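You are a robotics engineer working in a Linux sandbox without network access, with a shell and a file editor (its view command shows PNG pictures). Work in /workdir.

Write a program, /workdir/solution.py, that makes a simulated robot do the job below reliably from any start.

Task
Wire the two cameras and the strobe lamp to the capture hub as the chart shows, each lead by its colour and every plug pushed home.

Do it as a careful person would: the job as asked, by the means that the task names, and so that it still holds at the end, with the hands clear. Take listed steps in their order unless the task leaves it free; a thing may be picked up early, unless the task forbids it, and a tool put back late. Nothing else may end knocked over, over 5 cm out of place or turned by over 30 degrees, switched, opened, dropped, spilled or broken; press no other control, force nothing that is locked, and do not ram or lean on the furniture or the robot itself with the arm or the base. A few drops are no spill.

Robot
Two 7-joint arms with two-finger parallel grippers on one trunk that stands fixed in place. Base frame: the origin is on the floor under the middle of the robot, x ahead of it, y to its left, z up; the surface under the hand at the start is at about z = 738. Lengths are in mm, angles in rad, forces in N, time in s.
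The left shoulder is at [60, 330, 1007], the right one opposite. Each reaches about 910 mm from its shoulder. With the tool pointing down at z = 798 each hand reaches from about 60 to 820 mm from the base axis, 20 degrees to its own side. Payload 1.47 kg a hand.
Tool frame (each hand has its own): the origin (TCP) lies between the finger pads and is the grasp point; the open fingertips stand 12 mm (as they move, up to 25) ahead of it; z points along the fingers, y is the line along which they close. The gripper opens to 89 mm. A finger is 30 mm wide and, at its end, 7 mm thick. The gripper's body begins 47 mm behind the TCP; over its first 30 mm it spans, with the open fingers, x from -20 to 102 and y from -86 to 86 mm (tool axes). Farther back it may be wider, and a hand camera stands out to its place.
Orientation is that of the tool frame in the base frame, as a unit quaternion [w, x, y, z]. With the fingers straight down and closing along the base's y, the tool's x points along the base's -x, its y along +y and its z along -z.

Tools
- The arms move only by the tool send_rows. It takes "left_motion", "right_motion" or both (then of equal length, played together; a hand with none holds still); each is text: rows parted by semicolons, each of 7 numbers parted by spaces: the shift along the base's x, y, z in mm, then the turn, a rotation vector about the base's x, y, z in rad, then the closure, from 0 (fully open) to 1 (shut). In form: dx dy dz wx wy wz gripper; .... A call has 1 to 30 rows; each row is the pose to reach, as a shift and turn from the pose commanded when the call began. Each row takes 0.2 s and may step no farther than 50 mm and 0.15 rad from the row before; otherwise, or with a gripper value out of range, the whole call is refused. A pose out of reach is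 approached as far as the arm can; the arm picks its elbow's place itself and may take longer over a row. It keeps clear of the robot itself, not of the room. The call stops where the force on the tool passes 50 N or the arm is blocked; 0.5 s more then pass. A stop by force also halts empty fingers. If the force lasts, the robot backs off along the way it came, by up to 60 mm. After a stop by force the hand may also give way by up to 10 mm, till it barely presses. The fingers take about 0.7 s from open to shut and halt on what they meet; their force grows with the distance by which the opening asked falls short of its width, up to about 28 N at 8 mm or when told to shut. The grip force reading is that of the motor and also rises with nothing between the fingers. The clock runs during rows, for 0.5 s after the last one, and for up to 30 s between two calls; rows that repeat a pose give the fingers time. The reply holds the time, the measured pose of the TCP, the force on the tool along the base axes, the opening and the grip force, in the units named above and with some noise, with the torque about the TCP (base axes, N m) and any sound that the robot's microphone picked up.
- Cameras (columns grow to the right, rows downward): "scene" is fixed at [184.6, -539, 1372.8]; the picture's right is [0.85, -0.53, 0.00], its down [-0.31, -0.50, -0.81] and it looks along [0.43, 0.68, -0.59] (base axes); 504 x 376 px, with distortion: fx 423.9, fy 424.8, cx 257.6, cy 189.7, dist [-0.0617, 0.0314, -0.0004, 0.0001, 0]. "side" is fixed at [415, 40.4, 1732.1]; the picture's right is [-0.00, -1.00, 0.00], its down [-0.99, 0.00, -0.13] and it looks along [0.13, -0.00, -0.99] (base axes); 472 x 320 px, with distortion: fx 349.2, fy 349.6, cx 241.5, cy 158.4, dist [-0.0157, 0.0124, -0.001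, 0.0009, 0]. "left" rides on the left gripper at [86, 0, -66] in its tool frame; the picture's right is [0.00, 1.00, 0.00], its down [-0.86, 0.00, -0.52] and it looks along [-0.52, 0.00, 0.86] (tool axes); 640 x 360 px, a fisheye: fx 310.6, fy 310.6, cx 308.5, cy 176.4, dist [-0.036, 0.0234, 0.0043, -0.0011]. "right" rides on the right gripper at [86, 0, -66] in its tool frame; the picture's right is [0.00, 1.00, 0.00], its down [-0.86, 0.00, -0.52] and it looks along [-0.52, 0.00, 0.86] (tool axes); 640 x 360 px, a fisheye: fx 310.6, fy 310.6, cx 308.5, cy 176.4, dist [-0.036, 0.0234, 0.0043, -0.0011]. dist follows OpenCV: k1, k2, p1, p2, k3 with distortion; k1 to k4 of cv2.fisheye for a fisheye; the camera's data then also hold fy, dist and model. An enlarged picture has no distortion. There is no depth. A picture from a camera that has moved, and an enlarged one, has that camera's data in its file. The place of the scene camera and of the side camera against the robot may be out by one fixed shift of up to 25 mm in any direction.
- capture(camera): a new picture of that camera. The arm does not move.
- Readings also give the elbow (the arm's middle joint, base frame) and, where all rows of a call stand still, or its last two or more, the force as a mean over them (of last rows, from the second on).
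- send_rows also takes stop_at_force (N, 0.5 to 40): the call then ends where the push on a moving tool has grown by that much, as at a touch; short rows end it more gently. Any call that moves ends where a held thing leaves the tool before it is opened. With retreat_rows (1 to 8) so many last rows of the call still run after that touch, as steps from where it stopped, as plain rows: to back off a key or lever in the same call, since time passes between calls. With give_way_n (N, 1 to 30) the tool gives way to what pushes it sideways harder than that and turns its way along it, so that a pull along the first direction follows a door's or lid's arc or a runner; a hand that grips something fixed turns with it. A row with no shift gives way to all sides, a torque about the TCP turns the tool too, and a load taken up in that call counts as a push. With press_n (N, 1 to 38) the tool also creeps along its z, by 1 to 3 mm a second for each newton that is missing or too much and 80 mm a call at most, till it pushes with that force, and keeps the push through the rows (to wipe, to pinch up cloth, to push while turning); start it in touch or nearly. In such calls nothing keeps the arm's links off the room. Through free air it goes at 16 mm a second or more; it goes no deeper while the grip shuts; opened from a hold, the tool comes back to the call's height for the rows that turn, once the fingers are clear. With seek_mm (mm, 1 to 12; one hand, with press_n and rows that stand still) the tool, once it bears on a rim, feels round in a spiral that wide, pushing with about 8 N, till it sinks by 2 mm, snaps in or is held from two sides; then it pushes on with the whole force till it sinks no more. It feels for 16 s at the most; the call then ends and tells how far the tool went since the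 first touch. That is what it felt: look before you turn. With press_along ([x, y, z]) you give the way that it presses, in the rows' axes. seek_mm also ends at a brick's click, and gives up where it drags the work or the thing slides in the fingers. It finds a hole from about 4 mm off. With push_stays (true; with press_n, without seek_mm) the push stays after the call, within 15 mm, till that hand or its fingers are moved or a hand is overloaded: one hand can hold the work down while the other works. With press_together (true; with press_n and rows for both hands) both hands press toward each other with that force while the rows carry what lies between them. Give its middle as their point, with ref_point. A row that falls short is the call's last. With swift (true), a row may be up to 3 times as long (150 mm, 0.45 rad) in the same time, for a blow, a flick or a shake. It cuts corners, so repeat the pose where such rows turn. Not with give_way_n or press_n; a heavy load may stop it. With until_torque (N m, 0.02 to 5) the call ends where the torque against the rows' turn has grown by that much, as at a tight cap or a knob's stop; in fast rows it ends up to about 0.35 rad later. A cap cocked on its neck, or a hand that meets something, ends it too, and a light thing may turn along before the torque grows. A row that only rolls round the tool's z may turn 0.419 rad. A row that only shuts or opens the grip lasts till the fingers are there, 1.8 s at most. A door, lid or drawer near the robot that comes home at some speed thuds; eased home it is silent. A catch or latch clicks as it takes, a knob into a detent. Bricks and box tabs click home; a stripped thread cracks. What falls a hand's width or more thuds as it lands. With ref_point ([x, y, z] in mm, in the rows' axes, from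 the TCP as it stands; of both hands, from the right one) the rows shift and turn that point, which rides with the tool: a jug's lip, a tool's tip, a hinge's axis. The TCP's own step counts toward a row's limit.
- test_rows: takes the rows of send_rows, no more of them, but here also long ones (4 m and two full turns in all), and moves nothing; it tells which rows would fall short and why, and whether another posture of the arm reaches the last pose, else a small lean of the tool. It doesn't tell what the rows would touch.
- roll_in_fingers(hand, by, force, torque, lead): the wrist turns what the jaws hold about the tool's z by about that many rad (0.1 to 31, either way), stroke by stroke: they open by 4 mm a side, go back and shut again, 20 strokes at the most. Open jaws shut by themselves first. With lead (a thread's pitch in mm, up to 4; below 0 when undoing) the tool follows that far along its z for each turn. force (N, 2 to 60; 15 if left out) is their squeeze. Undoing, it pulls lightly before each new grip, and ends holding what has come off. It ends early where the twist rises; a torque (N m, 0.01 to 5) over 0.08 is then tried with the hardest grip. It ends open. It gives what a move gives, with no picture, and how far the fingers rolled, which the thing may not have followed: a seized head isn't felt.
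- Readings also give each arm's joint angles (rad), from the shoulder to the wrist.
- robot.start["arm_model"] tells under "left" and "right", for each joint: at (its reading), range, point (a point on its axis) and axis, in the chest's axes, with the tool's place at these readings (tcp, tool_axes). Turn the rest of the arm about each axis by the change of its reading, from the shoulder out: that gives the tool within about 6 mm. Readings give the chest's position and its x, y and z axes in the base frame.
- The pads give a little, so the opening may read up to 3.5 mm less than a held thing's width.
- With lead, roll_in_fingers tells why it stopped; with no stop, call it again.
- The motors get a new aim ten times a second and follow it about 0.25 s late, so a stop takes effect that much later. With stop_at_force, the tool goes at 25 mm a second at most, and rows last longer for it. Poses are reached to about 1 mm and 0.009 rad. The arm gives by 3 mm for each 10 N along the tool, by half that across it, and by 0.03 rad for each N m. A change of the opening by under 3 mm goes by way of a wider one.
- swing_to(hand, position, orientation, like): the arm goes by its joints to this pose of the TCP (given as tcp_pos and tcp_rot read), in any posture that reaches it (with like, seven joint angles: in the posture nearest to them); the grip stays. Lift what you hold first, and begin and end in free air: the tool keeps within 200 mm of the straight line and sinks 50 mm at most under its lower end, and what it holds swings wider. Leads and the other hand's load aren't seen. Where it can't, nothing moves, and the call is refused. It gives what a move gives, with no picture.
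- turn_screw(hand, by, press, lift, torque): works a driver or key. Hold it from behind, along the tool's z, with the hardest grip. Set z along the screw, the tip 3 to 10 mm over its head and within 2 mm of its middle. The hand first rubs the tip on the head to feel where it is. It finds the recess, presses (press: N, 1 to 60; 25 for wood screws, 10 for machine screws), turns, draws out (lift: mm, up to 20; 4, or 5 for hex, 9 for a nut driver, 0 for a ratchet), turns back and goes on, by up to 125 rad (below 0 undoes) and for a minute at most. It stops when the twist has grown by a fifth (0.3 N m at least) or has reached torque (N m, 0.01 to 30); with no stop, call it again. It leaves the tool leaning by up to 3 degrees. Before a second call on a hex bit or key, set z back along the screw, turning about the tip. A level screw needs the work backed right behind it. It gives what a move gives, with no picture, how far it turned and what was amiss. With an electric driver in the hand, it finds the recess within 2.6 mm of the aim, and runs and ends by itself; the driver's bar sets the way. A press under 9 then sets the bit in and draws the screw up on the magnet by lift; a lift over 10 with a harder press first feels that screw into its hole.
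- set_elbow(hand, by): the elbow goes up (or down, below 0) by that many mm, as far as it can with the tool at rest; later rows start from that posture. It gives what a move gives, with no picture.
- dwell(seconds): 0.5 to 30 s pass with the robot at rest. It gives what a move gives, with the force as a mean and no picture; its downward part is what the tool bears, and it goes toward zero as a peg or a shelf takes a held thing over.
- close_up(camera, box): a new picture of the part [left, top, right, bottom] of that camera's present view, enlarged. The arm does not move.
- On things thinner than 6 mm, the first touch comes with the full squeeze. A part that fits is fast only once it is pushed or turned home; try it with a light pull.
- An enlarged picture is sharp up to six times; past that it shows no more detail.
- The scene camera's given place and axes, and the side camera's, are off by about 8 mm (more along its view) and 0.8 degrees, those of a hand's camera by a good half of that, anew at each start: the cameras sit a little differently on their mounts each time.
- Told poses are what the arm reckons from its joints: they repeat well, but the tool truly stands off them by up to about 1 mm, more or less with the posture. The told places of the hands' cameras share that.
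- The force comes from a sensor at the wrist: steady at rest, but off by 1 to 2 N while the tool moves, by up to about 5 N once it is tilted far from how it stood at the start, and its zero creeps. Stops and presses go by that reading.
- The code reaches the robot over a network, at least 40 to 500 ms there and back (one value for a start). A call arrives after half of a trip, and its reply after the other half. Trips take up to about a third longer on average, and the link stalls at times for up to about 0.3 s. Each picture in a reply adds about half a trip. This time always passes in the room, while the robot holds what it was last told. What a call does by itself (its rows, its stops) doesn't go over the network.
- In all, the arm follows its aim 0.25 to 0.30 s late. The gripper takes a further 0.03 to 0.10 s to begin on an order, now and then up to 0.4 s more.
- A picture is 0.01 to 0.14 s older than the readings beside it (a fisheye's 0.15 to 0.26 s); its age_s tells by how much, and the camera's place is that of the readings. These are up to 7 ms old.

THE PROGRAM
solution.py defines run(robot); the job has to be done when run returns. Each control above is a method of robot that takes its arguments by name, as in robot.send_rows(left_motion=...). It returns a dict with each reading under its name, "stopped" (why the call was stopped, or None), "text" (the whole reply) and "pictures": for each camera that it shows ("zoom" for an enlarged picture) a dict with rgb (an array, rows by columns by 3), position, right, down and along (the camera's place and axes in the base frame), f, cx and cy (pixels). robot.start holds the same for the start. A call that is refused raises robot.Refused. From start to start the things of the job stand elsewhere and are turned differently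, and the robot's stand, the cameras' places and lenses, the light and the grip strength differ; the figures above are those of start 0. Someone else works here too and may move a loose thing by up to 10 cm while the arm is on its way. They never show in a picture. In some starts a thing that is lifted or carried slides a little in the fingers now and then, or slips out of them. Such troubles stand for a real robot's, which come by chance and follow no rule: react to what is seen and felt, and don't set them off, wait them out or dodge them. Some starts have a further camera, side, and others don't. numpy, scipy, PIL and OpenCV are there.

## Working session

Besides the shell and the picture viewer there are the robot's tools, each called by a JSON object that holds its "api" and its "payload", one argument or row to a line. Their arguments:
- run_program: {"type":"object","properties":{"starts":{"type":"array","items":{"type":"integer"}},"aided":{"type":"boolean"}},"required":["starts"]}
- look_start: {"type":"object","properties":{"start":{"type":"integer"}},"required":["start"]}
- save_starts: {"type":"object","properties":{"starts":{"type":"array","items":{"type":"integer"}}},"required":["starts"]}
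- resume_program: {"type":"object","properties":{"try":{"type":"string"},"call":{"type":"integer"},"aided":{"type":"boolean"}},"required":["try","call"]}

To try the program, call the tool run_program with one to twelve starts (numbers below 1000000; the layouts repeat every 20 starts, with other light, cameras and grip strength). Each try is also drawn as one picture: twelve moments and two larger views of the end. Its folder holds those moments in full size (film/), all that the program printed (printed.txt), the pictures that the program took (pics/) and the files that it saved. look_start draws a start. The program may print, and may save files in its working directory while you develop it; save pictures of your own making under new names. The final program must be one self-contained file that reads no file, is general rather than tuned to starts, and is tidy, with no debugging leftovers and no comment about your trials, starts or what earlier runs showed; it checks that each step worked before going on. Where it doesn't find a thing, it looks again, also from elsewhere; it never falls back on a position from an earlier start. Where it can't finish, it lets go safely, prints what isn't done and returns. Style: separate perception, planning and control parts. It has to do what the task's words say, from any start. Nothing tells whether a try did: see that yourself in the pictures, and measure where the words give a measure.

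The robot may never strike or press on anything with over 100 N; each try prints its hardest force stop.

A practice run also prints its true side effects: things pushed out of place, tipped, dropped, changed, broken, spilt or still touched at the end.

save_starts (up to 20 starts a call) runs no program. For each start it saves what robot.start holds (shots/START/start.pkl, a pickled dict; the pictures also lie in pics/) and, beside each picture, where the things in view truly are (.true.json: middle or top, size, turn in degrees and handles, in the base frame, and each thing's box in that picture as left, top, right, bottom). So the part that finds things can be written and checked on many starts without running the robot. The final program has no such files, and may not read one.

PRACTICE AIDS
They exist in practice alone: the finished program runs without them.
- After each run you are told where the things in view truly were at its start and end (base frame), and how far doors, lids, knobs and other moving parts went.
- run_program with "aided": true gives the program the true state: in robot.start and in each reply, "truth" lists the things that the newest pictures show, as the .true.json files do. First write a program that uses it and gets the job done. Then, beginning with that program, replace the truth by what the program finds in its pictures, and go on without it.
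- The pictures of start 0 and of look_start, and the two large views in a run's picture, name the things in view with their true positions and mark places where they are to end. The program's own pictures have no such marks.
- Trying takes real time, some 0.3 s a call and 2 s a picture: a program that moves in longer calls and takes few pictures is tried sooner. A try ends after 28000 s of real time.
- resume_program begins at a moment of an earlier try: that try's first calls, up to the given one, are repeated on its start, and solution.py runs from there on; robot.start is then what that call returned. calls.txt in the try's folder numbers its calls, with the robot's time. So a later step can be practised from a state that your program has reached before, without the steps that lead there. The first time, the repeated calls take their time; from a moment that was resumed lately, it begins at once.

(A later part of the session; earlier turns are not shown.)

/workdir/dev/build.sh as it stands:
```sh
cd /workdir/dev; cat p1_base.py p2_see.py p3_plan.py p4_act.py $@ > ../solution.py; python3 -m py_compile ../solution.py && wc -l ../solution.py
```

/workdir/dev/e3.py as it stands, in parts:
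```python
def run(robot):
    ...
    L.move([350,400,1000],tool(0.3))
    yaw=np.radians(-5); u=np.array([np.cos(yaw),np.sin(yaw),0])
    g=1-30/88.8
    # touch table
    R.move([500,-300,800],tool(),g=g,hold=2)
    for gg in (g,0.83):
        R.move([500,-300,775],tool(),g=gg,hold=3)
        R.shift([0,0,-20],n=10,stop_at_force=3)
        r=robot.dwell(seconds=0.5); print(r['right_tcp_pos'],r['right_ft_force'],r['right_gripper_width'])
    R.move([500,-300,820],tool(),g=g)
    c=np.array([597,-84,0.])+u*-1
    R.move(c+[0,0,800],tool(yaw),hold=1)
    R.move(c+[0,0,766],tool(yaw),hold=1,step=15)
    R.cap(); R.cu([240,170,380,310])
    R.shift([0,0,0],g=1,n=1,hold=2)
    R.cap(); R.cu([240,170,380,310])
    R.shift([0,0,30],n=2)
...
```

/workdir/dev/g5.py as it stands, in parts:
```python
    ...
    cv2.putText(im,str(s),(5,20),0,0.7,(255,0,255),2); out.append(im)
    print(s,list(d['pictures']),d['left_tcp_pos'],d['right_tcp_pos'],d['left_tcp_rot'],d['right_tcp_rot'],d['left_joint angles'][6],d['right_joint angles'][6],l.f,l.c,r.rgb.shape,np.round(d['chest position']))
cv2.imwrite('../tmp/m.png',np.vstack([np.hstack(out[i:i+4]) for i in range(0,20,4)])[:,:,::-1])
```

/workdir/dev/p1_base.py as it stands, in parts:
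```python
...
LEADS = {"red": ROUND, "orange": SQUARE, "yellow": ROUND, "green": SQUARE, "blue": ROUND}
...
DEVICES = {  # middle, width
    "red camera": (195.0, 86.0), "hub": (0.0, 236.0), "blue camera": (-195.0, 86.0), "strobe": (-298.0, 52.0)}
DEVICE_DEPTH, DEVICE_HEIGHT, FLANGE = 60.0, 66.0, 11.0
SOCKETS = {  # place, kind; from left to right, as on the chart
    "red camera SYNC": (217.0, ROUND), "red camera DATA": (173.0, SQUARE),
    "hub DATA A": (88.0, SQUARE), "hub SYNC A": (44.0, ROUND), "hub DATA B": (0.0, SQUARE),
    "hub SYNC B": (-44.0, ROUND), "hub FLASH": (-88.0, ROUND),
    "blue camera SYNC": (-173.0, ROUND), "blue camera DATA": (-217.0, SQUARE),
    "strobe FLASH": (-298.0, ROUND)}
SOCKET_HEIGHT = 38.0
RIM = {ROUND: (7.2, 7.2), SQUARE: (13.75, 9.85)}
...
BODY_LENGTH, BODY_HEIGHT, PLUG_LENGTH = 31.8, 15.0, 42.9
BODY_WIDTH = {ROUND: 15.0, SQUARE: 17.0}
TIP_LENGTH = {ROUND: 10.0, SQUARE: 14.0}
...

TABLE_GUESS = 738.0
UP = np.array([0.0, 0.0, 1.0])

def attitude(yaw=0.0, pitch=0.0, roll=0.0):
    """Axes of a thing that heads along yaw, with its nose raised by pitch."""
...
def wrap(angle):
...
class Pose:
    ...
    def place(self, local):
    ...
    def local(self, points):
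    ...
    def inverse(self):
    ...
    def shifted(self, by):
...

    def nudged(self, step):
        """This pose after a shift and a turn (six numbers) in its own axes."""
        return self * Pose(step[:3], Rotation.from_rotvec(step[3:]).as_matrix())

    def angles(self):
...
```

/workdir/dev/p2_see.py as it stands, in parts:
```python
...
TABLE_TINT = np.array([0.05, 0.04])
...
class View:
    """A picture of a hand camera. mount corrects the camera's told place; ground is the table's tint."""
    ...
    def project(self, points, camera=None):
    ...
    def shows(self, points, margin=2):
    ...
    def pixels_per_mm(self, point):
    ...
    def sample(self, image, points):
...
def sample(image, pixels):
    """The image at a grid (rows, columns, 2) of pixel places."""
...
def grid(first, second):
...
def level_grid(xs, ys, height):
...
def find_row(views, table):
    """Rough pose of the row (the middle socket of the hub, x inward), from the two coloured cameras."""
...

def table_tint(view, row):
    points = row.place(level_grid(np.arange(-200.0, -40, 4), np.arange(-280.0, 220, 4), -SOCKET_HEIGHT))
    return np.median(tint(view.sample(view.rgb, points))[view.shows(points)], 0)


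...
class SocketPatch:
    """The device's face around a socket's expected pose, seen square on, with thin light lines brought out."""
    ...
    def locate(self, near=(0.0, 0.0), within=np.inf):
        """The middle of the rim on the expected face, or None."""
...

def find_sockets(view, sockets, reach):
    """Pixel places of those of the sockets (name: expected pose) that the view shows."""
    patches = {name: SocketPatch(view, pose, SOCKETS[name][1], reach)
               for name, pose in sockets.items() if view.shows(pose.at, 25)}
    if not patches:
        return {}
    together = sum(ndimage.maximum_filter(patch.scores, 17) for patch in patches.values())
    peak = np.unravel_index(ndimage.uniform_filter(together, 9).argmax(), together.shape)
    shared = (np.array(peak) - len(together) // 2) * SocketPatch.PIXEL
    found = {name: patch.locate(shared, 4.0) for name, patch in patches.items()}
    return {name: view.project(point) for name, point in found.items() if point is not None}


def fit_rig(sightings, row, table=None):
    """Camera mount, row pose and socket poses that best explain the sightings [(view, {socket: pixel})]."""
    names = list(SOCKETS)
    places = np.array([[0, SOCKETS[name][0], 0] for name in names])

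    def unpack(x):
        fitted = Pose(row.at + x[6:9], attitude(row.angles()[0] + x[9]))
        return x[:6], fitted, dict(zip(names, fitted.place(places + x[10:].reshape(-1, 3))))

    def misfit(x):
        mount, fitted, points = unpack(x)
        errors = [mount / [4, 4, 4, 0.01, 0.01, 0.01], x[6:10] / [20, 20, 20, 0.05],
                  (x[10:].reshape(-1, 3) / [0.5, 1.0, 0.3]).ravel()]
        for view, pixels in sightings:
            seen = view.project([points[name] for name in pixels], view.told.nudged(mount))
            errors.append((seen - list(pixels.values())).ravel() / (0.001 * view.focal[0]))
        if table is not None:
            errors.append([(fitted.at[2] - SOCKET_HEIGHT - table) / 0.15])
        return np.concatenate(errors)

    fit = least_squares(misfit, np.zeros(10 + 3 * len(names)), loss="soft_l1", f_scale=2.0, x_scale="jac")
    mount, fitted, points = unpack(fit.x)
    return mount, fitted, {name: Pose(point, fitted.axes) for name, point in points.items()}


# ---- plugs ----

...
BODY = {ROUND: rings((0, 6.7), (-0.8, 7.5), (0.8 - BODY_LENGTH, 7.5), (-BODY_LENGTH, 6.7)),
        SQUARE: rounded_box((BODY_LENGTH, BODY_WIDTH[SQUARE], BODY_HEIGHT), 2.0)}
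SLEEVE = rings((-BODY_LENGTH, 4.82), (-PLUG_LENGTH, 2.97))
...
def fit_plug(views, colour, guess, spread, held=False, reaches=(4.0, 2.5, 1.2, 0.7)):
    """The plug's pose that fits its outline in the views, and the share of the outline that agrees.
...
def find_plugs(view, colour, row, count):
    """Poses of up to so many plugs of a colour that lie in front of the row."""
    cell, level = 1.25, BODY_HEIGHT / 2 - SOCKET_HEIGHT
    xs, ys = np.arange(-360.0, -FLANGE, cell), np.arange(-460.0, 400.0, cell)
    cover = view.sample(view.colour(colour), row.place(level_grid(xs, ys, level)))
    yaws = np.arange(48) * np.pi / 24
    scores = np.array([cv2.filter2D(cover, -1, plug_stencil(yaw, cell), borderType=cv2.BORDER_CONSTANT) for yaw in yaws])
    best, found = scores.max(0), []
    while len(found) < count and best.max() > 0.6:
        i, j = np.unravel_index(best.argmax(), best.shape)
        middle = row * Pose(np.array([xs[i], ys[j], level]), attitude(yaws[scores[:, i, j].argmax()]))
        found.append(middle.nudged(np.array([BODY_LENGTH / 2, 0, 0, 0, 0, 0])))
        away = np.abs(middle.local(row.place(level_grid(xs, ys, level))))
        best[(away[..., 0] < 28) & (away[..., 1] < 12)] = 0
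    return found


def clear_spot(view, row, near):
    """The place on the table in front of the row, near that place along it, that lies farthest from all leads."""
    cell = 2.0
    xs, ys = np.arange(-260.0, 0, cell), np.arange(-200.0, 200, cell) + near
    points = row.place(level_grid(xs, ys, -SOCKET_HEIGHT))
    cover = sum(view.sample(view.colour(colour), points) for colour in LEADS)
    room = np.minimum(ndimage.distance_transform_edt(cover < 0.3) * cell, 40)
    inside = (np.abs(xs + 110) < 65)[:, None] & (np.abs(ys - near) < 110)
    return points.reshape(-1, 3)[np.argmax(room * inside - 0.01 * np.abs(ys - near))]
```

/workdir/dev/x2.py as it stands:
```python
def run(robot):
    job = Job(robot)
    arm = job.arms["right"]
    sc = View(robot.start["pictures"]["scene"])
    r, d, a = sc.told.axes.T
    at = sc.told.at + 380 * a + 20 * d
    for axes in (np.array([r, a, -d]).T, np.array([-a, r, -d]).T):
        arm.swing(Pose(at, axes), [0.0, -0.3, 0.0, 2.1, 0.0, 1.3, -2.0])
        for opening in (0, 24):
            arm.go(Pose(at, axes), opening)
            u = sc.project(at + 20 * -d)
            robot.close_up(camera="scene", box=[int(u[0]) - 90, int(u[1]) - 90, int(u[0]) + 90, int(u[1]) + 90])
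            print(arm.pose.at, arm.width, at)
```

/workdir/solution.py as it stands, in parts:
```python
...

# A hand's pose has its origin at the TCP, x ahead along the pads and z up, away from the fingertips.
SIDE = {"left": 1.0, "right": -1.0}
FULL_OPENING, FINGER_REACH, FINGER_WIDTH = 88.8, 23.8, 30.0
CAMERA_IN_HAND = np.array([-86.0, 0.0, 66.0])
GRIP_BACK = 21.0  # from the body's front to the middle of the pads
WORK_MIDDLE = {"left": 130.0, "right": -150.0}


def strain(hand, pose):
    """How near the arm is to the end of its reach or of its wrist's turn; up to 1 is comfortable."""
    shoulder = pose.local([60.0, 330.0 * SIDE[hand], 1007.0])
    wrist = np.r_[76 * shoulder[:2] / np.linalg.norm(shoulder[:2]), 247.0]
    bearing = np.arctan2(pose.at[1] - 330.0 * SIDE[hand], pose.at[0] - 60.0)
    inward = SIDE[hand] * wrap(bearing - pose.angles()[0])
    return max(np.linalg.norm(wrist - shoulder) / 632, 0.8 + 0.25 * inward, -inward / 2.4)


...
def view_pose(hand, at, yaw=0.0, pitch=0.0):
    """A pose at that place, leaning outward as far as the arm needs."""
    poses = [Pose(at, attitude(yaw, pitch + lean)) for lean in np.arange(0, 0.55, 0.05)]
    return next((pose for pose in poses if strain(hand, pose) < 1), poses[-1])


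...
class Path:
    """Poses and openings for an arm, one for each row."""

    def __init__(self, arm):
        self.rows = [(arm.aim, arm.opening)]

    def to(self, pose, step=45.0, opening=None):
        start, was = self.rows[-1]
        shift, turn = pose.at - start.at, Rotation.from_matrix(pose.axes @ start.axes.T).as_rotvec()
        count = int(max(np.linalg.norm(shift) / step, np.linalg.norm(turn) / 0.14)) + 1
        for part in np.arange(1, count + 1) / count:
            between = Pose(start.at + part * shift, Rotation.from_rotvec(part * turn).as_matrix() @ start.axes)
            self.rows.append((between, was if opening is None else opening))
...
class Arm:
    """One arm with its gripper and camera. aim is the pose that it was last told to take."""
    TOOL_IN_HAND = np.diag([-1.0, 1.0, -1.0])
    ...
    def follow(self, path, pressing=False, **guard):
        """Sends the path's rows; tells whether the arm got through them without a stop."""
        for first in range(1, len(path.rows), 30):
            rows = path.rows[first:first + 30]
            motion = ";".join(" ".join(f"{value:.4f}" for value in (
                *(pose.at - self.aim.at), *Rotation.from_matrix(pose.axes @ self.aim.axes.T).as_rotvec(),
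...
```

View /workdir/tmp/m.png

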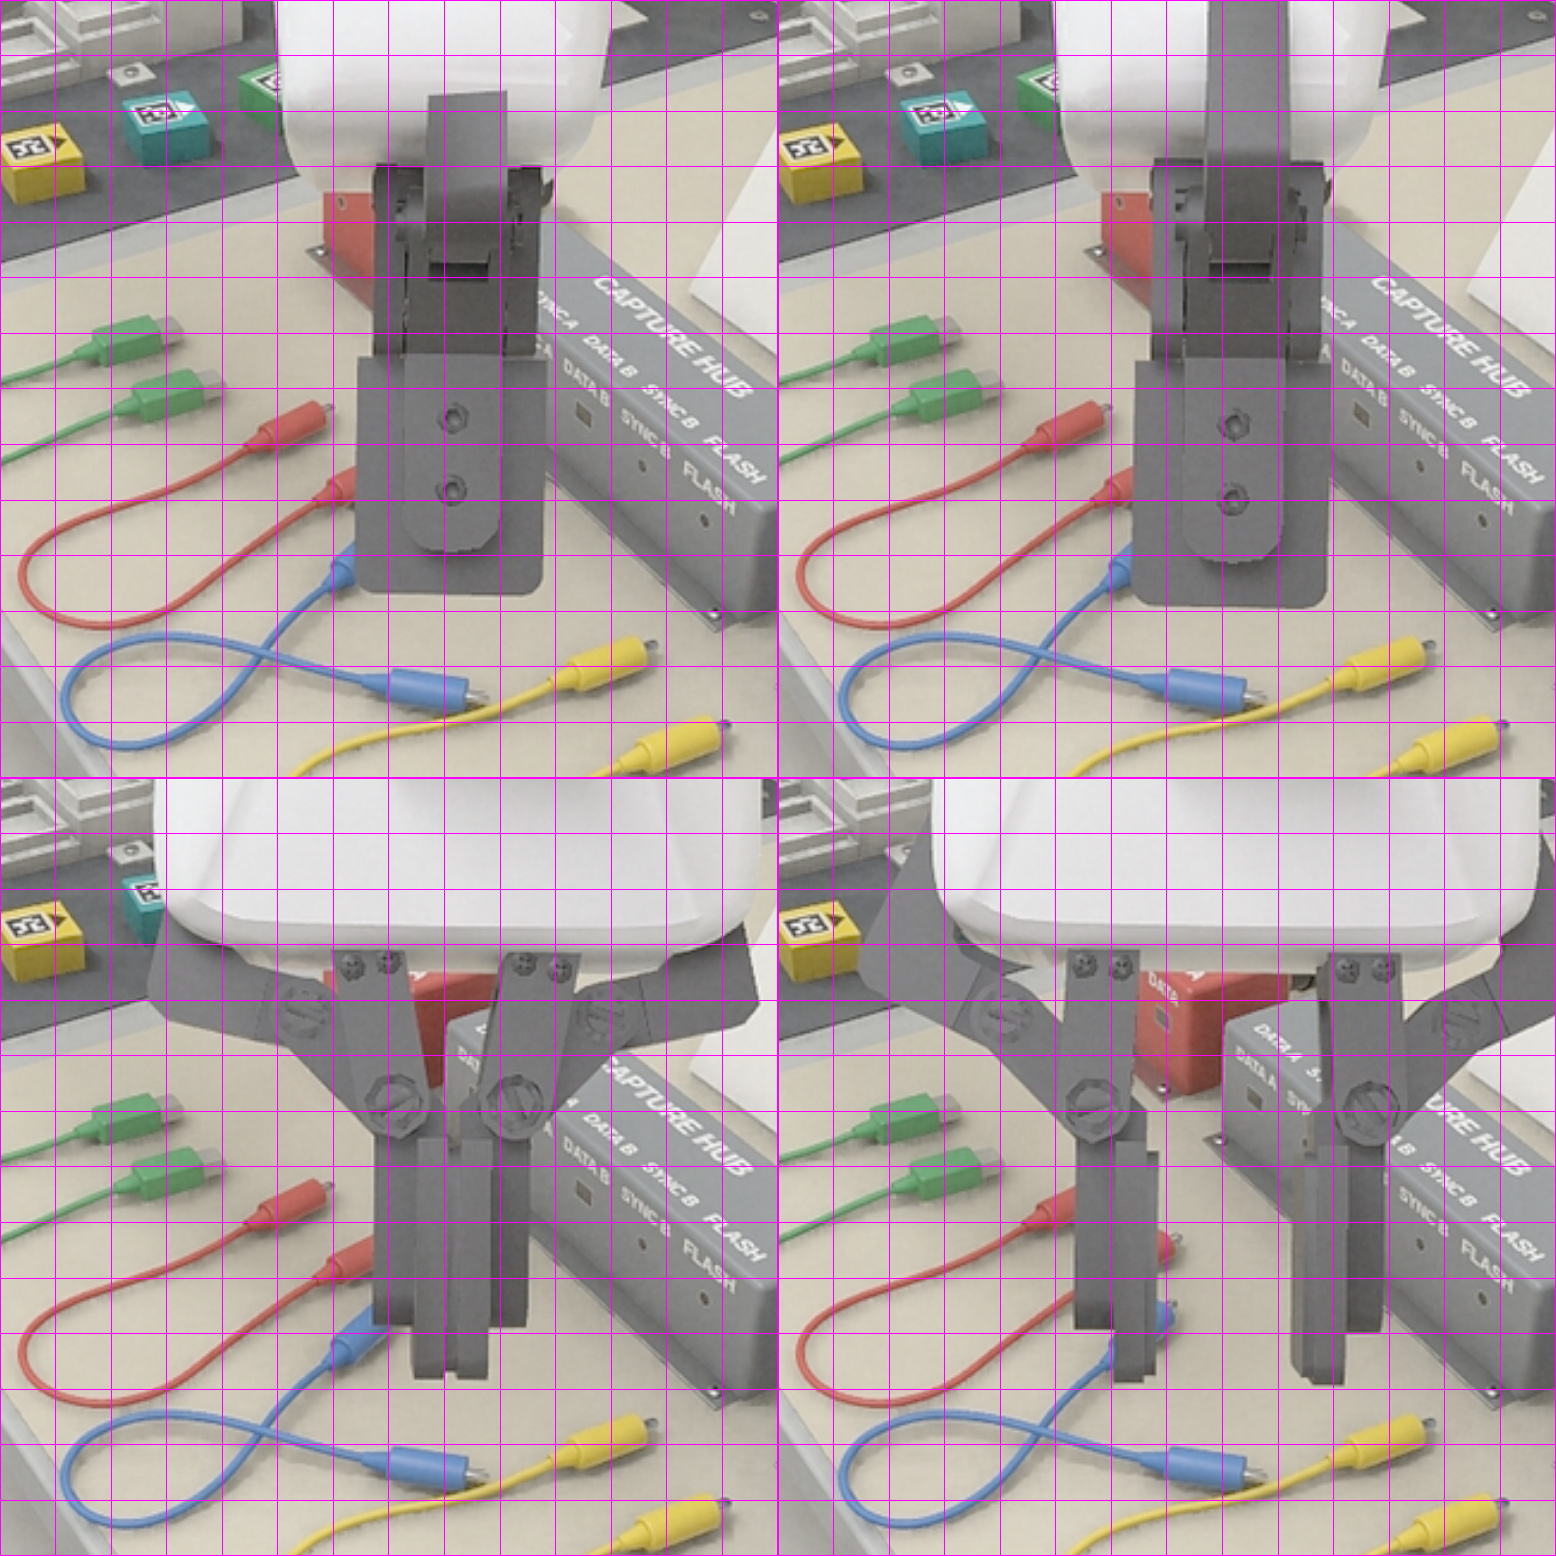

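```bash
cd /workdir/dev; python3 - <<'E'
s=open('p1_base.py').read()
s=s.replace('''TABLE_GUESS = 738.0
''','''# A hand's pose has its origin at the TCP, x ahead along the pads and z up, away from the fingertips.
SIDE = {"left": 1.0, "right": -1.0}
FULL_OPENING = 88.8
FINGER_REACH, SHUT_REACH = 23.9, 24.8  # of the fingertips below the TCP: around a plug, and when shut
PAD_HALF, PAD_THICKNESS = 16.0, 6.5
BOSS_HALF, BOSS_THICKNESS, BOSS_RISE = 8.5, 13.5, 8.5  # the stiffener on a finger's back
FINGER_CORNERS = np.array([[-13.3, 6.32, -24.8], [-13.3, -6.32, -24.8], [-5.2, 13.54, -15.2], [-5.2, -13.54, -15.2]])

TABLE_GUESS = 738.0
''')
s=s.replace('''    def nudged(self, step):''','''    def moved(self, x=0.0, y=0.0, z=0.0):
        """This pose after a shift along its own axes."""
        return Pose(self.place([x, y, z]), self.axes)

    def nudged(self, step):''')
open('p1_base.py','w').write(s)

s=open('p2_see.py').read()
a=s.index('def fit_rig'); b=s.index('# ---- plugs ----')
s=s[:a]+'''def find_finger_corners(view, hand):
    """Pixel places of the FINGER_CORNERS of the shut hand against the table, or None."""
    cell, half, reach = 0.08, 20, 190
    span = (np.arange(-reach, reach) + 0.5) * cell
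    light = cv2.GaussianBlur(view.rgb.max(-1), (0, 0), 0.7)
    edge = np.zeros((2 * half, 2 * half), np.float32)
    edge[half - 5:half, :half], edge[half:half + 5, :half] = 1, -1
    corners = hand.place(FINGER_CORNERS)
    scales = np.array([view.pixels_per_mm(corner) for corner in corners])
    scores = []
    for pixel, scale, side in zip(view.project(corners), scales, np.sign(FINGER_CORNERS[:, 1]).astype(int)):
        patch = sample(light, pixel + grid(span, span)[..., ::-1] * scale)
        top, flank = (cv2.matchTemplate(patch, kernel[:, ::side] / (5 * half), cv2.TM_CCORR).clip(0)
                      for kernel in (edge, edge.T[::-1, ::-1]))
        scores.append(np.sqrt(top * flank))
    together = sum(np.sqrt(ndimage.maximum_filter(score, 45)) for score in scores)
    cells = grid(*[np.arange(len(together))] * 2).reshape(-1, 2)
    near = np.abs(cells - cells[ndimage.uniform_filter(together, 15).argmax()]).max(1) < 25
    scores = np.reshape(scores, (len(corners), -1)) * near
    if scores.max(1).min() < 15:
        return None
    return view.project(corners) + (cells[scores.argmax(1), ::-1] + half - reach) * cell * scales[:, None]


def fit_rig(fingers, sightings, row, table=None):
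    """The camera's mount and the row's pose that best explain what was seen.

    fingers is (view, corners, their pixels); sightings is [(view, {socket: pixel})].
    """
    def unpack(x):
        return x[:6], Pose(row.at + x[6:9], attitude(row.angles()[0] + x[9]))

    def misfit(x):
        mount, fitted = unpack(x)
        view, corners, pixels = fingers
        errors = [mount / [5, 5, 5, 0.006, 0.006, 0.006], x[6:9] / 30, [fitted.angles()[0] / 0.01],
                  (view.project(corners, view.told.nudged(mount)) - pixels).ravel() / (0.0006 * view.focal[0])]
        for view, pixels in sightings:
            seen = view.project([socket_pose(fitted, name).at for name in pixels], view.told.nudged(mount))
            errors.append((seen - list(pixels.values())).ravel() / (0.002 * view.focal[0]))
        if table is not None:
            errors.append([(fitted.at[2] - SOCKET_HEIGHT - table) / 0.25])
        return np.concatenate(errors)

    return unpack(least_squares(misfit, np.zeros(10), loss="soft_l1", x_scale="jac").x)


'''+s[b:]
s=s.replace('''def table_tint(view, row):''','''def socket_pose(row, name):
    return row.moved(y=SOCKETS[name][0])


def table_tint(view, row):''')
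s=s.replace('''def find_sockets(view, sockets, reach):
    """Pixel places of those of the sockets (name: expected pose) that the view shows."""
    patches = {name: SocketPatch(view, pose, SOCKETS[name][1], reach)
               for name, pose in sockets.items() if view.shows(pose.at, 25)}''','''def find_sockets(view, row, reach):
    """Pixel places of the sockets that the view shows within reach of where they are expected."""
    patches = {name: SocketPatch(view, socket_pose(row, name), kind, reach)
               for name, (_, kind) in SOCKETS.items() if view.shows(socket_pose(row, name).at, 25)}''')
s=s.replace("found.append(middle.nudged(np.array([BODY_LENGTH / 2, 0, 0, 0, 0, 0])))","found.append(middle.moved(BODY_LENGTH / 2))")
s=s.replace("inside = (np.abs(xs + 110) < 65)[:, None] & (np.abs(ys - near) < 110)","inside = (np.abs(xs + 110) < 75)[:, None] & (np.abs(ys - near) < 90)")
s+='''

class Clutter:
    """Height maps of what lies around a plug, in its own axes: of all, of what is low, and of other leads."""
    XS, YS = np.arange(-140.0, 60.0), np.arange(-64.0, 65.0)
    LEVELS = np.array([2.0, 5.0, 8.0, 12.0, 16.5, 20.0, 24.0, 28.0, 32.0, 36.0, 40.0, 44.0])

    def __init__(self, views, colour, plug, table, neighbours):
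        self.frame = Pose(np.r_[plug.at[:2], table], attitude(plug.angles()[0]))
        points = self.frame.place(np.concatenate([level_grid(self.XS, self.YS, level) for level in self.LEVELS]))
        possible, seen, foreign = True, 0, 0
        for view in views:
            own = np.zeros(view.rgb.shape[:2], np.float32)
            for solid in (BODY[LEADS[colour]], SLEEVE):
                cv2.fillConvexPoly(own, cv2.convexHull(np.int32(np.round(view.project(plug.place(solid))))), 1.0)
            own = cv2.dilate(own, np.ones((3, 3)), iterations=int(0.7 * view.pixels_per_mm(plug.at)) + 1)
            others = sum(view.colour(name) for name in LEADS if name != colour)
            others = cv2.morphologyEx(others, cv2.MORPH_OPEN, np.ones((int(view.pixels_per_mm(plug.at)) | 1,) * 2))
            layers = view.sample(np.dstack([others, view.colour(colour), own]), points)
            others, same, own = np.moveaxis(layers > 0.3, -1, 0)
            possible = possible & (others | same | own | ~view.shows(points))
            seen, foreign = seen + (others | same & ~own), foreign + others
        shape = (len(self.LEVELS), len(self.XS), len(self.YS))
        filled, foreign = (possible & (seen > 0)).reshape(shape), (possible & (foreign > 0)).reshape(shape)
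        for name, pose in neighbours:
            x, y, _ = np.moveaxis(pose.local(points[:len(self.XS)]), -1, 0)
            tip = (x > 0) & (x < TIP_LENGTH[LEADS[name]]) & (np.abs(y) < RIM[LEADS[name]][0] / 2)
            filled[:3] |= tip
            foreign[:3] |= tip
        tops = self.LEVELS[:, None, None] + 2
        self.all, self.foreign = (filled * tops).max(0), (foreign * tops).max(0)
        self.low = (filled * tops)[:4].max(0)

    def above(self, heights, level, xs, ys):
        """The volume by which the heights stand over a level within a rectangle, up to a few mm deep."""
        rows, columns = np.searchsorted(self.XS, xs), np.searchsorted(self.YS, sorted(ys))
        return np.clip(heights[slice(*rows), slice(*columns)] - level, 0, 6).sum()
'''
open('p2_see.py','w').write(s)
E
cat > p3_plan.py <<'E'


# =============================================================================
# Planning
# =============================================================================

CHART = {"red camera SYNC": "red", "hub SYNC A": "red", "red camera DATA": "green", "hub DATA A": "green",
         "hub DATA B": "orange", "blue camera DATA": "orange", "hub SYNC B": "blue", "blue camera SYNC": "blue",
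         "hub FLASH": "yellow", "strobe FLASH": "yellow"}
ORDER = ["strobe FLASH", "hub FLASH", "hub SYNC B", "blue camera SYNC", "hub DATA B", "blue camera DATA",
         "red camera SYNC", "hub SYNC A", "hub DATA A", "red camera DATA"]

WORK_MIDDLE = {"left": 130.0, "right": -150.0}
OVER_PLUGS = BODY_HEIGHT + 2.0
FIRM_BACK = 30.0  # a plug held farther back than this can be moved, but not pushed home


def strain(hand, pose):
    """How near the arm is to the end of its reach or of its wrist's turn; up to 1 is comfortable."""
    shoulder = pose.local([60.0, 330.0 * SIDE[hand], 1007.0])
    wrist = np.r_[76 * shoulder[:2] / np.linalg.norm(shoulder[:2]), 247.0]
    bearing = np.arctan2(pose.at[1] - 330.0 * SIDE[hand], pose.at[0] - 60.0)
    inward = SIDE[hand] * wrap(bearing - pose.angles()[0])
    return max(np.linalg.norm(wrist - shoulder) / 632, 0.8 + 0.25 * inward, -inward / 2.4)


def view_pose(hand, at, yaw=0.0, pitch=0.0):
    """A pose at that place, leaning outward as far as the arm needs."""
    poses = [Pose(at, attitude(yaw, pitch + lean)) for lean in np.arange(0, 0.55, 0.05)]
    return next((pose for pose in poses if strain(hand, pose) < 1), poses[-1])


@dataclass(frozen=True)
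class Grasp:
    """How a plug is taken, in its own axes. The fingers come down at land and slide from there to the plug."""
    back: float = 21.0  # from the body's front to the middle of the pads
    slack: float = 12.0  # of the opening
    aside: float = 0.0
    level: float = 2.0  # of the fingertips over the table
    land: tuple = (0.0, 0.0)

    def hand(self, plug, pitch):
        rise = self.level - BODY_HEIGHT / 2 + PAD_HALF * abs(np.sin(pitch))
        tips = Pose(plug.place([-self.back, self.aside, 0]) + rise * UP, attitude(plug.angles()[0], pitch))
        return tips.moved(z=FINGER_REACH)

    def way_in(self, plug, pitch):
        """The hand's poses from where it comes down to where it closes."""
        last = self.hand(plug, pitch)
        if self.land[1]:
            over = last.shifted((OVER_PLUGS - self.level) * UP)
            return [over.shifted(self.land[1] * plug.axes[:, 1]), over, last]
        return [last.shifted(self.land[0] * plug.axes[:, 0]), last]


def hits_fixtures(hand, opening, row, wired):
    """Whether the hand would meet a device or a seated plug at this pose or on its way down to it."""
    half = opening / 2
    parts = [(PAD_HALF, half + PAD_THICKNESS, 0), (BOSS_HALF, half + BOSS_THICKNESS, BOSS_RISE),
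             (14, half + 20, 44), (10, half + 36, 58), (10, half + 58, 64), (26, 62, 72)]
    points = hand.place([[x * length, y * width, rise - FINGER_REACH] for length, width, rise in parts
                         for x in np.linspace(-1, 1, 5) for y in np.linspace(-1, 1, 7)])
    x, y, z = (row.local(points) + [0, 0, SOCKET_HEIGHT]).T
    hit = False
    for middle, width in DEVICES.values():
        hit |= (np.abs(y - middle) < width / 2 + 2) & ((x > -2) & (z < DEVICE_HEIGHT + 2) | (x > -FLANGE - 1) & (z < 7))
    for name in wired:
        hit |= (np.abs(y - SOCKETS[name][0]) < 10) & (x > -PLUG_LENGTH - 4) & (z < SOCKET_HEIGHT + 8)
    return hit.any()


def grasp_cost(grasp, width, clutter):
    """What the fingers would come down on, shut in or push aside, plus a little for an awkward grasp."""
    half = (width + grasp.slack) / 2

    def landing(x, y, level, under, between):
        cost = 2 * clutter.above(between, level, (x - PAD_HALF - 1, x + PAD_HALF + 1), (y - half, y + half))
        for side in (-1, 1):
            inner, outer = y + side * (half - 0.5), y + side * (half + PAD_THICKNESS + 1)
            cost += clutter.above(under, level, (x - PAD_HALF - 1, x + PAD_HALF + 1), (inner, outer))
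            cost += 0.3 * clutter.above(under, level + BOSS_RISE, (x - BOSS_HALF, x + BOSS_HALF),
                                        (outer, y + side * (half + BOSS_THICKNESS)))
        return cost

    x, y, (along, across) = -grasp.back, grasp.aside, grasp.land
    if across:
        cost = landing(x, y + across, OVER_PLUGS + 1.5, clutter.all, clutter.all)
        cost += landing(x, y, grasp.level, clutter.low, clutter.low)
    else:
        cost = landing(x + along, y, grasp.level, clutter.all, clutter.foreign)
        if along:
            lanes = sorted([x + along - np.sign(along) * PAD_HALF, x - np.sign(along) * PAD_HALF])
            cost += 0.1 * sum(clutter.above(clutter.low, grasp.level, lanes, (y + side * half, y + side * (half + PAD_THICKNESS)))
                              for side in (-1, 1))
    cost += 20 * any(grasp.land) + 0.6 * abs(along) + abs(across) + (15 if along > 0 else 0)
    cost += 2 * abs(grasp.back - 21) + 2 * (12 - grasp.slack) + 2 * abs(grasp.aside) + 12 * (grasp.level - 2)
    return cost + 100 * (grasp.back > FIRM_BACK)


def all_grasps():
    lands = [(0.0, 0.0)] + [(float(x), 0.0) for x in (*range(-76, 0, 6), *range(8, 57, 6))]
    lands += [(0.0, float(y)) for y in range(-32, 33, 4) if y]
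    for back, (slack, aside), level, land in itertools.product(
            (21.0, 25.0, 30.0, 36.0, 41.0), ((12.0, 0.0), (7.0, 0.0), (4.5, 0.0), (7.0, 1.5), (7.0, -1.5)), (2.0, 4.5), lands):
        yield Grasp(back, slack, aside, level, land)


def choose_grasp(colour, plug, hand, pitch, clutter, row, wired, failed):
    """The cheapest grasp that keeps off the fixtures and is unlike those that failed, and its cost."""
    width = BODY_WIDTH[LEADS[colour]]
    costs = {grasp: grasp_cost(grasp, width, clutter) + 150 * sum(
        abs(grasp.back - other.back) < 6 and np.abs(np.subtract(grasp.land, other.land)).max() < 10 for other in failed)
        for grasp in all_grasps()}
    for grasp in sorted(costs, key=costs.get):
        way = grasp.way_in(plug, pitch)
        if all(strain(hand, pose) < 1.02 and not hits_fixtures(pose, width + grasp.slack, row, wired) for pose in way):
            return grasp, costs[grasp]
    return None, np.inf


def choose_hand(plug, socket, hands):
    """The hand, and the least lean of it, with which the plug can be taken and pushed home."""
    for pitch in np.arange(0, 0.36, 0.05):
        grasp = Grasp().hand(plug, pitch)
        seated = socket.moved(8.0) * plug.inverse() * grasp
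        for hand in hands:
            if max(strain(hand, pose) for pose in (grasp, grasp.shifted(60 * UP), seated, seated.shifted(40 * UP))) < 1:
                return hand, pitch
    return None


def choose_rest(colour, plug, hand, held, clutter, row, wired, socket):
    """A free place near the plug to lay it down, from where it can be taken well."""
    width, best, lowest = BODY_WIDTH[LEADS[colour]], None, np.inf
    heading = wrap(plug.angles()[0] - row.angles()[0])
    heights = np.float32(clutter.all)
    patch = level_grid(np.arange(-50.0, 16, 2), np.arange(-28.0, 29, 2), 0.0)
    for x, y, share in itertools.product(range(-60, 31, 10), range(-40, 41, 10), (0.0, 0.5, 1.0)):
        rest = Pose(plug.place([x, y, 0]), attitude(plug.angles()[0] - share * heading)).moved(0)
        cells = clutter.frame.local(rest.place(patch))[..., 1::-1] - [clutter.YS[0], clutter.XS[0]]
        cost = (sample(heights, cells) > 0).sum() + 0.3 * np.hypot(x, y) + 10 * abs(heading) * (1 - share)
        if cost < lowest and row.local(rest.at)[0] < -30 and strain(hand, rest * held.inverse()) < 1.02:
            if not hits_fixtures(rest * held.inverse(), width + 12, row, wired):
                cost += 200 * (choose_hand(rest, socket, SIDE) is None)
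                cost += 200 * hits_fixtures(Grasp().hand(rest, 0.0), width + 12, row, wired)
                if cost < lowest:
                    best, lowest = rest, cost
    return best
E
cat > p4_act.py <<'E'


# =============================================================================
# Control
# =============================================================================

class Trouble(Exception):
    """A step did not work; the hand is empty and clear again."""


class Path:
    """Poses and openings for an arm, one for each row."""

    def __init__(self, arm):
        self.rows = [(arm.aim, arm.opening)]

    @property
    def end(self):
        return self.rows[-1][0]

    def to(self, pose, step=45.0, opening=None):
        start, was = self.rows[-1]
        shift, turn = pose.at - start.at, Rotation.from_matrix(pose.axes @ start.axes.T).as_rotvec()
        count = int(max(np.linalg.norm(shift) / step, np.linalg.norm(turn) / 0.14)) + 1
        for part in np.arange(1, count + 1) / count:
            between = Pose(start.at + part * shift, Rotation.from_rotvec(part * turn).as_matrix() @ start.axes)
            self.rows.append((between, was if opening is None else opening))
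        return self

    def by(self, shift, step=45.0):
        return self.to(self.end.shifted(shift), step)

    def up_to(self, height, step=45.0):
        return self.by((height - self.end.at[2]) * UP, step) if height > self.end.at[2] + 1 else self

    def hold(self, opening=None):
        return self.to(self.end, opening=opening)


class Arm:
    """One arm with its gripper and camera. aim is the pose that it was last told to take."""
    TOOL_IN_HAND = np.diag([-1.0, 1.0, -1.0])

    def __init__(self, robot, hand):
        self.robot, self.hand, self.reading = robot, hand, robot.start
        self.aim, self.opening = self.pose, self.width
        self.mount, self.ground = np.zeros(6), TABLE_TINT
        self.first_view = View(robot.start["pictures"][hand])
        self.camera = self.pose.inverse() * self.first_view.told
        self.row = None  # the row of devices as this arm has measured it

    @property
    def pose(self):
        w, x, y, z = self.reading[self.hand + "_tcp_rot"]
        axes = Rotation.from_quat([x, y, z, w]).as_matrix() @ self.TOOL_IN_HAND
        return Pose(np.array(self.reading[self.hand + "_tcp_pos"], float), axes)

    @property
    def force(self):
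        return np.array(self.reading[self.hand + "_ft_force"], float)

    @property
    def width(self):
        return self.reading[self.hand + "_gripper_width"]

    @property
    def table(self):
        return self.row.at[2] - SOCKET_HEIGHT

    def path(self):
        return Path(self)

    def follow(self, path, pressing=False, **guard):
        """Sends the path's rows; tells whether the arm got through them without a stop."""
        for first in range(1, len(path.rows), 30):
            rows = path.rows[first:first + 30]
            motion = ";".join(" ".join(f"{value:.4f}" for value in (
                *(pose.at - self.aim.at), *Rotation.from_matrix(pose.axes @ self.aim.axes.T).as_rotvec(),
                np.clip(1 - opening / FULL_OPENING, 0, 1))) for pose, opening in rows)
            self.reading = self.robot.send_rows(**{self.hand + "_motion": motion}, **guard)
            self.aim, self.opening = rows[-1]
            miss = self.aim.inverse() * self.pose
            miss = np.r_[miss.at, Rotation.from_matrix(miss.axes).as_rotvec()]
            free = not pressing and np.linalg.norm(self.force) < 4
            if self.reading["stopped"] or free and np.linalg.norm(miss / np.repeat([4, 0.04], 3)) > 1:
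                note("   halt", self.reading["stopped"], miss, self.force)
                self.aim = self.pose
                return False
            if free:
                self.aim = self.aim.nudged(0.15 * miss)
        return True

    def swing(self, pose, like):
        x, y, z, w = Rotation.from_matrix(pose.axes @ self.TOOL_IN_HAND).as_quat()
        self.reading = self.robot.swing_to(hand=self.hand, position=pose.at.tolist(), orientation=[w, x, y, z], like=like)
        self.aim = self.pose

    def look(self):
        return View(self.robot.capture(camera=self.hand)["pictures"][self.hand], self.mount, self.ground)

    def look_at(self, point, width):
        """An enlarged picture that shows so many mm around a point."""
        camera = (self.pose * self.camera).nudged(self.mount)
        limits = np.array(self.first_view.rgb.shape[1::-1])
        size = int(min(width * self.first_view.focal[0] / np.linalg.norm(point - camera.at), limits.min()))
        corner = np.clip(self.first_view.project(point, camera) - size / 2, 0, limits - size).astype(int)
        reply = self.robot.close_up(camera=self.hand, box=[*corner.tolist(), *(corner + size).tolist()])
        return View(reply["pictures"]["zoom"], self.mount, self.ground)


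class Job:
    def __init__(self, robot):
        self.arms = {hand: Arm(robot, hand) for hand in SIDE}
        self.row, self.active = None, None
        self.wired = set()
        self.failed = {name: [] for name in SOCKETS}

    @property
    def table(self):
        return self.row.at[2] - SOCKET_HEIGHT

    # ---- getting about ----

    def travel(self, arm, pose, opening=None):
        """Goes to a pose above the things on the table."""
        arm.follow(arm.path().up_to(self.table + 105).to(pose, opening=opening).hold())

    def rest_pose(self, hand):
        return Pose(np.array([350.0, 400.0 * SIDE[hand], 1000.0]), attitude(0.3 * SIDE[hand]))

    def use(self, hand):
        """That hand's arm, ready for work, with the other one out of its way."""
        arm = self.arms[hand]
        if hand != self.active:
            for other in self.arms.values():
                if other is not arm:
                    self.travel(other, self.rest_pose(other.hand))
            self.active = hand
        if arm.row is None:
            self.calibrate(arm)
        return arm

    def survey(self, arm, along):
        self.travel(arm, view_pose(arm.hand, self.row.place([-170.0, along, 260.0 - SOCKET_HEIGHT])), FULL_OPENING)
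        return arm.look()

    # ---- measuring the bench ----

    def prepare(self):
        self.row = find_row([arm.first_view for arm in self.arms.values()], TABLE_GUESS)
        for hand, arm in self.arms.items():
            arm.ground = table_tint(arm.first_view, self.row)
            if arm.reading[hand + "_joint angles"][6] > 0:
                arm.swing(self.rest_pose(hand), [0.0, -0.3, 0.0, 2.1, 0.0, 1.3, -2.7])

    def see_fingers(self, arm):
        for back, aside in itertools.product((190.0, 230.0), (0.0, -30.0, -60.0)):
            along = WORK_MIDDLE[arm.hand] + aside * SIDE[arm.hand]
            self.travel(arm, view_pose(arm.hand, self.row.place([-back, along, 70.0])), 0.0)
            view = arm.look_at(arm.pose.place(FINGER_CORNERS.mean(0)), 66)
            pixels = find_finger_corners(view, arm.pose)
            if pixels is not None:
                return view, arm.pose.place(FINGER_CORNERS), pixels
        raise Trouble("the camera does not show the fingertips")

    def see_sockets(self, arm):
        sightings, along = [], WORK_MIDDLE[arm.hand] + 20 * SIDE[arm.hand]
        for back, aside, up in ((50, 0, 60), (110, -30, 140), (130, -60, 65), (60, 30, 100), (90, -90, 100)):
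            self.travel(arm, view_pose(arm.hand, self.row.place([-back, along + aside * SIDE[arm.hand], up])), FULL_OPENING)
            view = arm.look_at(self.row.place([0, along + aside * SIDE[arm.hand], 0]), 190 if up > 80 else 170)
            pixels = find_sockets(view, self.row, 18.0)
            if len(pixels) > 1:
                sightings.append((view, pixels))
            if len(sightings) == 3:
                return sightings
        raise Trouble("the sockets are not found")

    def feel_table(self, arm, row):
        along = WORK_MIDDLE[arm.hand]
        spot = clear_spot(self.survey(arm, along), row, along)
        touch = view_pose(arm.hand, spot + SHUT_REACH * UP)
        self.travel(arm, touch.shifted(80 * UP), 0.0)
        arm.follow(arm.path().to(touch.shifted(3 * UP), 25))
        free, table = arm.force[2], None
        for depth in (5.0, 2.0, 2.0):
            arm.follow(arm.path().by(-depth * UP, 2).hold().hold(), pressing=True)
            if arm.force[2] - free > 2:
                table = min(arm.pose.place([x, 0, -SHUT_REACH])[2] for x in (-13.5, 13.5))
                break
        note("table", arm.hand, spot, table, arm.force)
        return table

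    def calibrate(self, arm):
        """Measures the camera's mount and the row by sight, and the table's height by touch."""
        fingers, sightings = self.see_fingers(arm), self.see_sockets(arm)
        arm.mount, row = fit_rig(fingers, sightings, self.row)
        arm.mount, arm.row = fit_rig(fingers, sightings, self.row, self.feel_table(arm, row))
        note("rig", arm.hand, [len(s[1]) for s in sightings], arm.mount[:3], np.degrees(arm.mount[3:]), arm.row.at, np.degrees(arm.row.angles()[0]))
        self.row = arm.row

    # ---- one plug ----

    def study(self, arm, colour, plug, pitch, survey, neighbours, name):
        """Looks closely at a plug on the table; gives its pose, what lies around it and the grasp for it."""
        views, yaw = [], plug.angles()[0]
        for ahead, aside, up in ((0.0, 0.0, 125.0), (-35.0, 45.0 * SIDE[arm.hand], 100.0)):
            at = Pose(plug.at, attitude(yaw)).place([ahead, aside, up])
            self.travel(arm, view_pose(arm.hand, at, yaw), FULL_OPENING)
            views.append(arm.look_at(plug.place([-32.0, 0, 8.0]), 135))
            lift = 0.3 if len(views) == 1 else 2.0
            fitted, share = fit_plug(views, colour, plug, np.array([5, 5, lift, 0.02, 0.04 * lift, 0.2]))
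            if share < 0.45:
                raise Trouble(f"the {colour} plug is not where it was seen")
            plug = fitted
            level = Pose(np.r_[plug.at[:2], arm.table + BODY_HEIGHT / 2], attitude(plug.angles()[0]))
            clutter = Clutter([survey, *views], colour, plug, arm.table, neighbours)
            grasp, cost = choose_grasp(colour, level, arm.hand, pitch, clutter, arm.row, self.wired, self.failed[name])
            note(" study", arm.row.local(plug.at) + [0, 0, 38], np.degrees(plug.angles()), round(share, 2), grasp, round(cost))
            keep(clutter, grasp, colour)
            if cost < 15:
                break
        if grasp is None:
            raise Trouble(f"there is no room to take the {colour} plug")
        return level, clutter, grasp

    def let_go(self, arm, opening):
        arm.follow(arm.path().hold(opening).up_to(self.table + 105, 30))

    def take(self, arm, colour, plug, pitch, grasp):
        """Takes the plug and draws it out the way the fingers came; gives its pose in the hand."""
        width = BODY_WIDTH[LEADS[colour]]
        way = grasp.way_in(plug, pitch)
        self.travel(arm, way[0].shifted((self.table + 85 - way[0].at[2]) * UP), width + grasp.slack)
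        free = arm.force
        path = arm.path().to(way[0].shifted(20 * UP), 20).to(way[0], 7)
        for pose in way[1:] if any(grasp.land) else []:
            path.to(pose, 7)
        arrived = arm.follow(path.hold(), pressing=True, stop_at_force=10)
        note(" down", arm.pose.at - way[-1].at, arm.force - free)
        if not arrived and np.linalg.norm(arm.pose.at - way[-1].at) > 3 or arm.pose.at[2] - way[-1].at[2] + grasp.level > 6:
            self.let_go(arm, width + grasp.slack)
            raise Trouble(f"the fingers met something beside the {colour} plug")
        arm.follow(arm.path().hold(0.0), pressing=True)
        note(" closed", arm.width, arm.force - free)
        if abs(arm.width - width) > 1.2:
            self.let_go(arm, width + grasp.slack)
            raise Trouble(f"the fingers did not close on the {colour} plug alone")
        held = arm.pose.inverse() * plug
        return Pose(held.at * [1, 0, 1], attitude(0, held.angles()[1]))

    def way_out(self, arm, plug, grasp):
        along, across = grasp.land
        path = arm.path()
        if across:
            path.by(8 * UP, 10).by(across * plug.axes[:, 1], 15)
        elif along:
            path.by(2 * UP).by((along - 20 if along < 0 else along) * plug.axes[:, 0], 15)
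        return path

    def carry(self, arm, path, goal):
        """Carries the held plug over the seated ones to the hand's goal; where it snags, puts it back."""
        start, ends = arm.aim, sorted(arm.row.local([path.end.at, goal.at])[:, 1])
        over = any(ends[0] - 30 < SOCKETS[name][0] < ends[1] + 30 for name in self.wired)
        height = max(goal.at[2], self.table + (83 if over else 60))
        path.up_to(height, 20).to(goal.shifted((height - goal.at[2]) * UP), 25).to(goal, 15).hold()
        arrived = arm.follow(path, stop_at_force=5)
        note(" carried", arrived, arm.width, arm.force)
        if arm.width < 10:
            self.let_go(arm, 20.0)
            raise Trouble("the plug slipped out of the fingers")
        if not arrived and np.linalg.norm(arm.pose.at - goal.at) > 8:
            reached = np.argmin([np.linalg.norm(pose.at - arm.pose.at) for pose, _ in path.rows])
            back = arm.path()
            for pose, _ in path.rows[reached::-1]:
                back.to(pose)
            arm.follow(back.to(start).hold(), pressing=True)
            self.let_go(arm, arm.width + 6)
            raise Trouble("the lead snagged")

    def plug_in(self, arm, colour, name, held):
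        kind, socket = LEADS[colour], socket_pose(arm.row, name)
        tip, ahead = TIP_LENGTH[kind], socket.axes[:, 0]
        for attempt in range(3):
            view = arm.look_at(arm.pose.place(held.place([-12.0, 0, 0])), 72)
            plug, share = fit_plug([view], colour, arm.pose * held, np.array([3, 1, 3, 0.02, 0.05, 0.02]), held=True)
            seen = arm.pose.inverse() * plug
            centre = SocketPatch(view, socket, kind, 4.0).locate()
            note(" held", held.at, seen.at, np.degrees(seen.angles()), round(share, 2), "socket", None if centre is None else socket.local(centre))
            if share > 0.6:
                held = Pose(seen.place([tip, 0, 0]), attitude(0, seen.angles()[1])).moved(-tip)
            target = socket if centre is None else Pose(centre, socket.axes)
            seat = target * held.inverse()
            path = arm.path().to(seat.shifted(-(tip + 3) * ahead), 10).hold().to(seat.shifted(ahead), 2.0)
            arm.follow(path, pressing=True, stop_at_force=14)
            gap = -target.local((arm.pose * held).at)
            note(" guarded", gap, arm.force, "snap" in arm.reading["text"])
            if gap[0] < tip - 3.5:
                break
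            arm.follow(arm.path().by(-(tip + 10 - gap[0]) * ahead, 10).hold())
        else:
            arm.follow(arm.path().by(-28 * UP, 15))
            self.let_go(arm, BODY_WIDTH[kind] + 10)
            raise Trouble(f"the plug did not enter {name}")
        arm.follow(arm.path().by(((seat.at - arm.aim.at) @ ahead + 8) * ahead, 3).hold(), pressing=True)
        note(" pushed", -target.local((arm.pose * held).at), arm.force, "snap" in arm.reading["text"])
        arm.follow(arm.path().by(-7 * ahead).hold(BODY_WIDTH[kind] + 8).by(-2 * ahead).up_to(self.table + 105, 30))
        self.wired.add(name)

    def wire(self, name):
        """Puts a plug of the right colour into that socket, or else to a better place on the table."""
        colour = CHART[name]
        empty = [other for other in SOCKETS if CHART[other] == colour and other not in self.wired]
        hands = ["left", "right"] if colour in ("red", "green") else ["right", "left"]
        arm = self.use(hands[0])
        survey = self.survey(arm, WORK_MIDDLE[arm.hand])
        loose = {lead: find_plugs(survey, lead, arm.row, sum(CHART[other] == lead for other in CHART if other not in self.wired))
                 for lead in LEADS}
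        plugs = sorted(loose[colour], key=lambda plug: -plug.at[1])
        note(name, [(arm.row.local(p.at)[:2].round(), round(np.degrees(p.angles()[0]))) for p in plugs])
        if len(plugs) < len(empty):
            raise Trouble(f"a {colour} plug is not found")
        plug = plugs[empty.index(name)]
        neighbours = [(lead, other) for lead in loose for other in loose[lead] if other is not plug]
        direct = choose_hand(plug, socket_pose(arm.row, name), hands)
        hand, pitch = direct or choose_hand(plug, plug, hands) or (None, None)
        note(" hand", hand, pitch, bool(direct))
        if hand is None:
            raise Trouble(f"the {colour} plug is out of reach")
        arm = self.use(hand)
        plug, clutter, grasp = self.study(arm, colour, plug, pitch, survey, neighbours, name)
        self.failed[name].append(grasp)
        held = self.take(arm, colour, plug, pitch, grasp)
        socket = socket_pose(arm.row, name)
        if direct and grasp.back <= FIRM_BACK:
            self.carry(arm, self.way_out(arm, plug, grasp), socket.moved(-TIP_LENGTH[LEADS[colour]] - 10) * held.inverse())
            self.failed[name].clear()
            self.plug_in(arm, colour, name, held)
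        else:
            rest = choose_rest(colour, plug, hand, held, clutter, arm.row, self.wired, socket) or plug
            note(" relay", arm.row.local(rest.at), np.degrees(rest.angles()))
            goal = rest * held.inverse()
            arm.follow(self.way_out(arm, plug, grasp).by(8 * UP).to(goal.shifted(8 * UP), 15).to(goal, 5).hold(), pressing=True, stop_at_force=8)
            self.let_go(arm, BODY_WIDTH[LEADS[colour]] + 6)
            self.failed[name].clear()


def run(robot):
    job = Job(robot)
    job.prepare()
    for name in ORDER:
        for attempt in range(4):
            try:
                job.wire(name)
            except Trouble as trouble:
                note("TROUBLE", name, trouble)
            if name in job.wired:
                break
    job.survey(job.use("left"), 0.0)
    print("not wired:", [name for name in SOCKETS if name not in job.wired])
E
cat > dbg.py <<'E'


np.set_printoptions(suppress=True, precision=1, linewidth=250)
_N = [0]


def note(*words):
    with open("log.txt", "a") as f:
        print(*[round(float(w), 2) if isinstance(w, float) else w for w in words], file=f)


def keep(clutter, grasp, colour):
    im = np.uint8(np.clip(np.dstack([clutter.low * 12, clutter.foreign * 5.5, clutter.all * 5.5]), 0, 255))
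    im = cv2.resize(im, None, fx=2, fy=2, interpolation=cv2.INTER_NEAREST)
    if grasp:
        h = (BODY_WIDTH[LEADS[colour]] + grasp.slack) / 2
        for (dx, dy), col in ((grasp.land, (255, 255, 0)), ((0, 0), (255, 255, 255))):
            for s in (-1, 1):
                x, y = -grasp.back + dx - clutter.XS[0], grasp.aside + dy - clutter.YS[0]
                cv2.rectangle(im, (int(2 * (y + s * h)), int(2 * (x - 16))), (int(2 * (y + s * (h + 6.5))), int(2 * (x + 16))), col, 1)
    _N[0] += 1
    cv2.imwrite(f"clutter{_N[0]:02d}_{colour}.png", im)
E
sh build.sh dbg.py
```

```text
1008 ../solution.py
```

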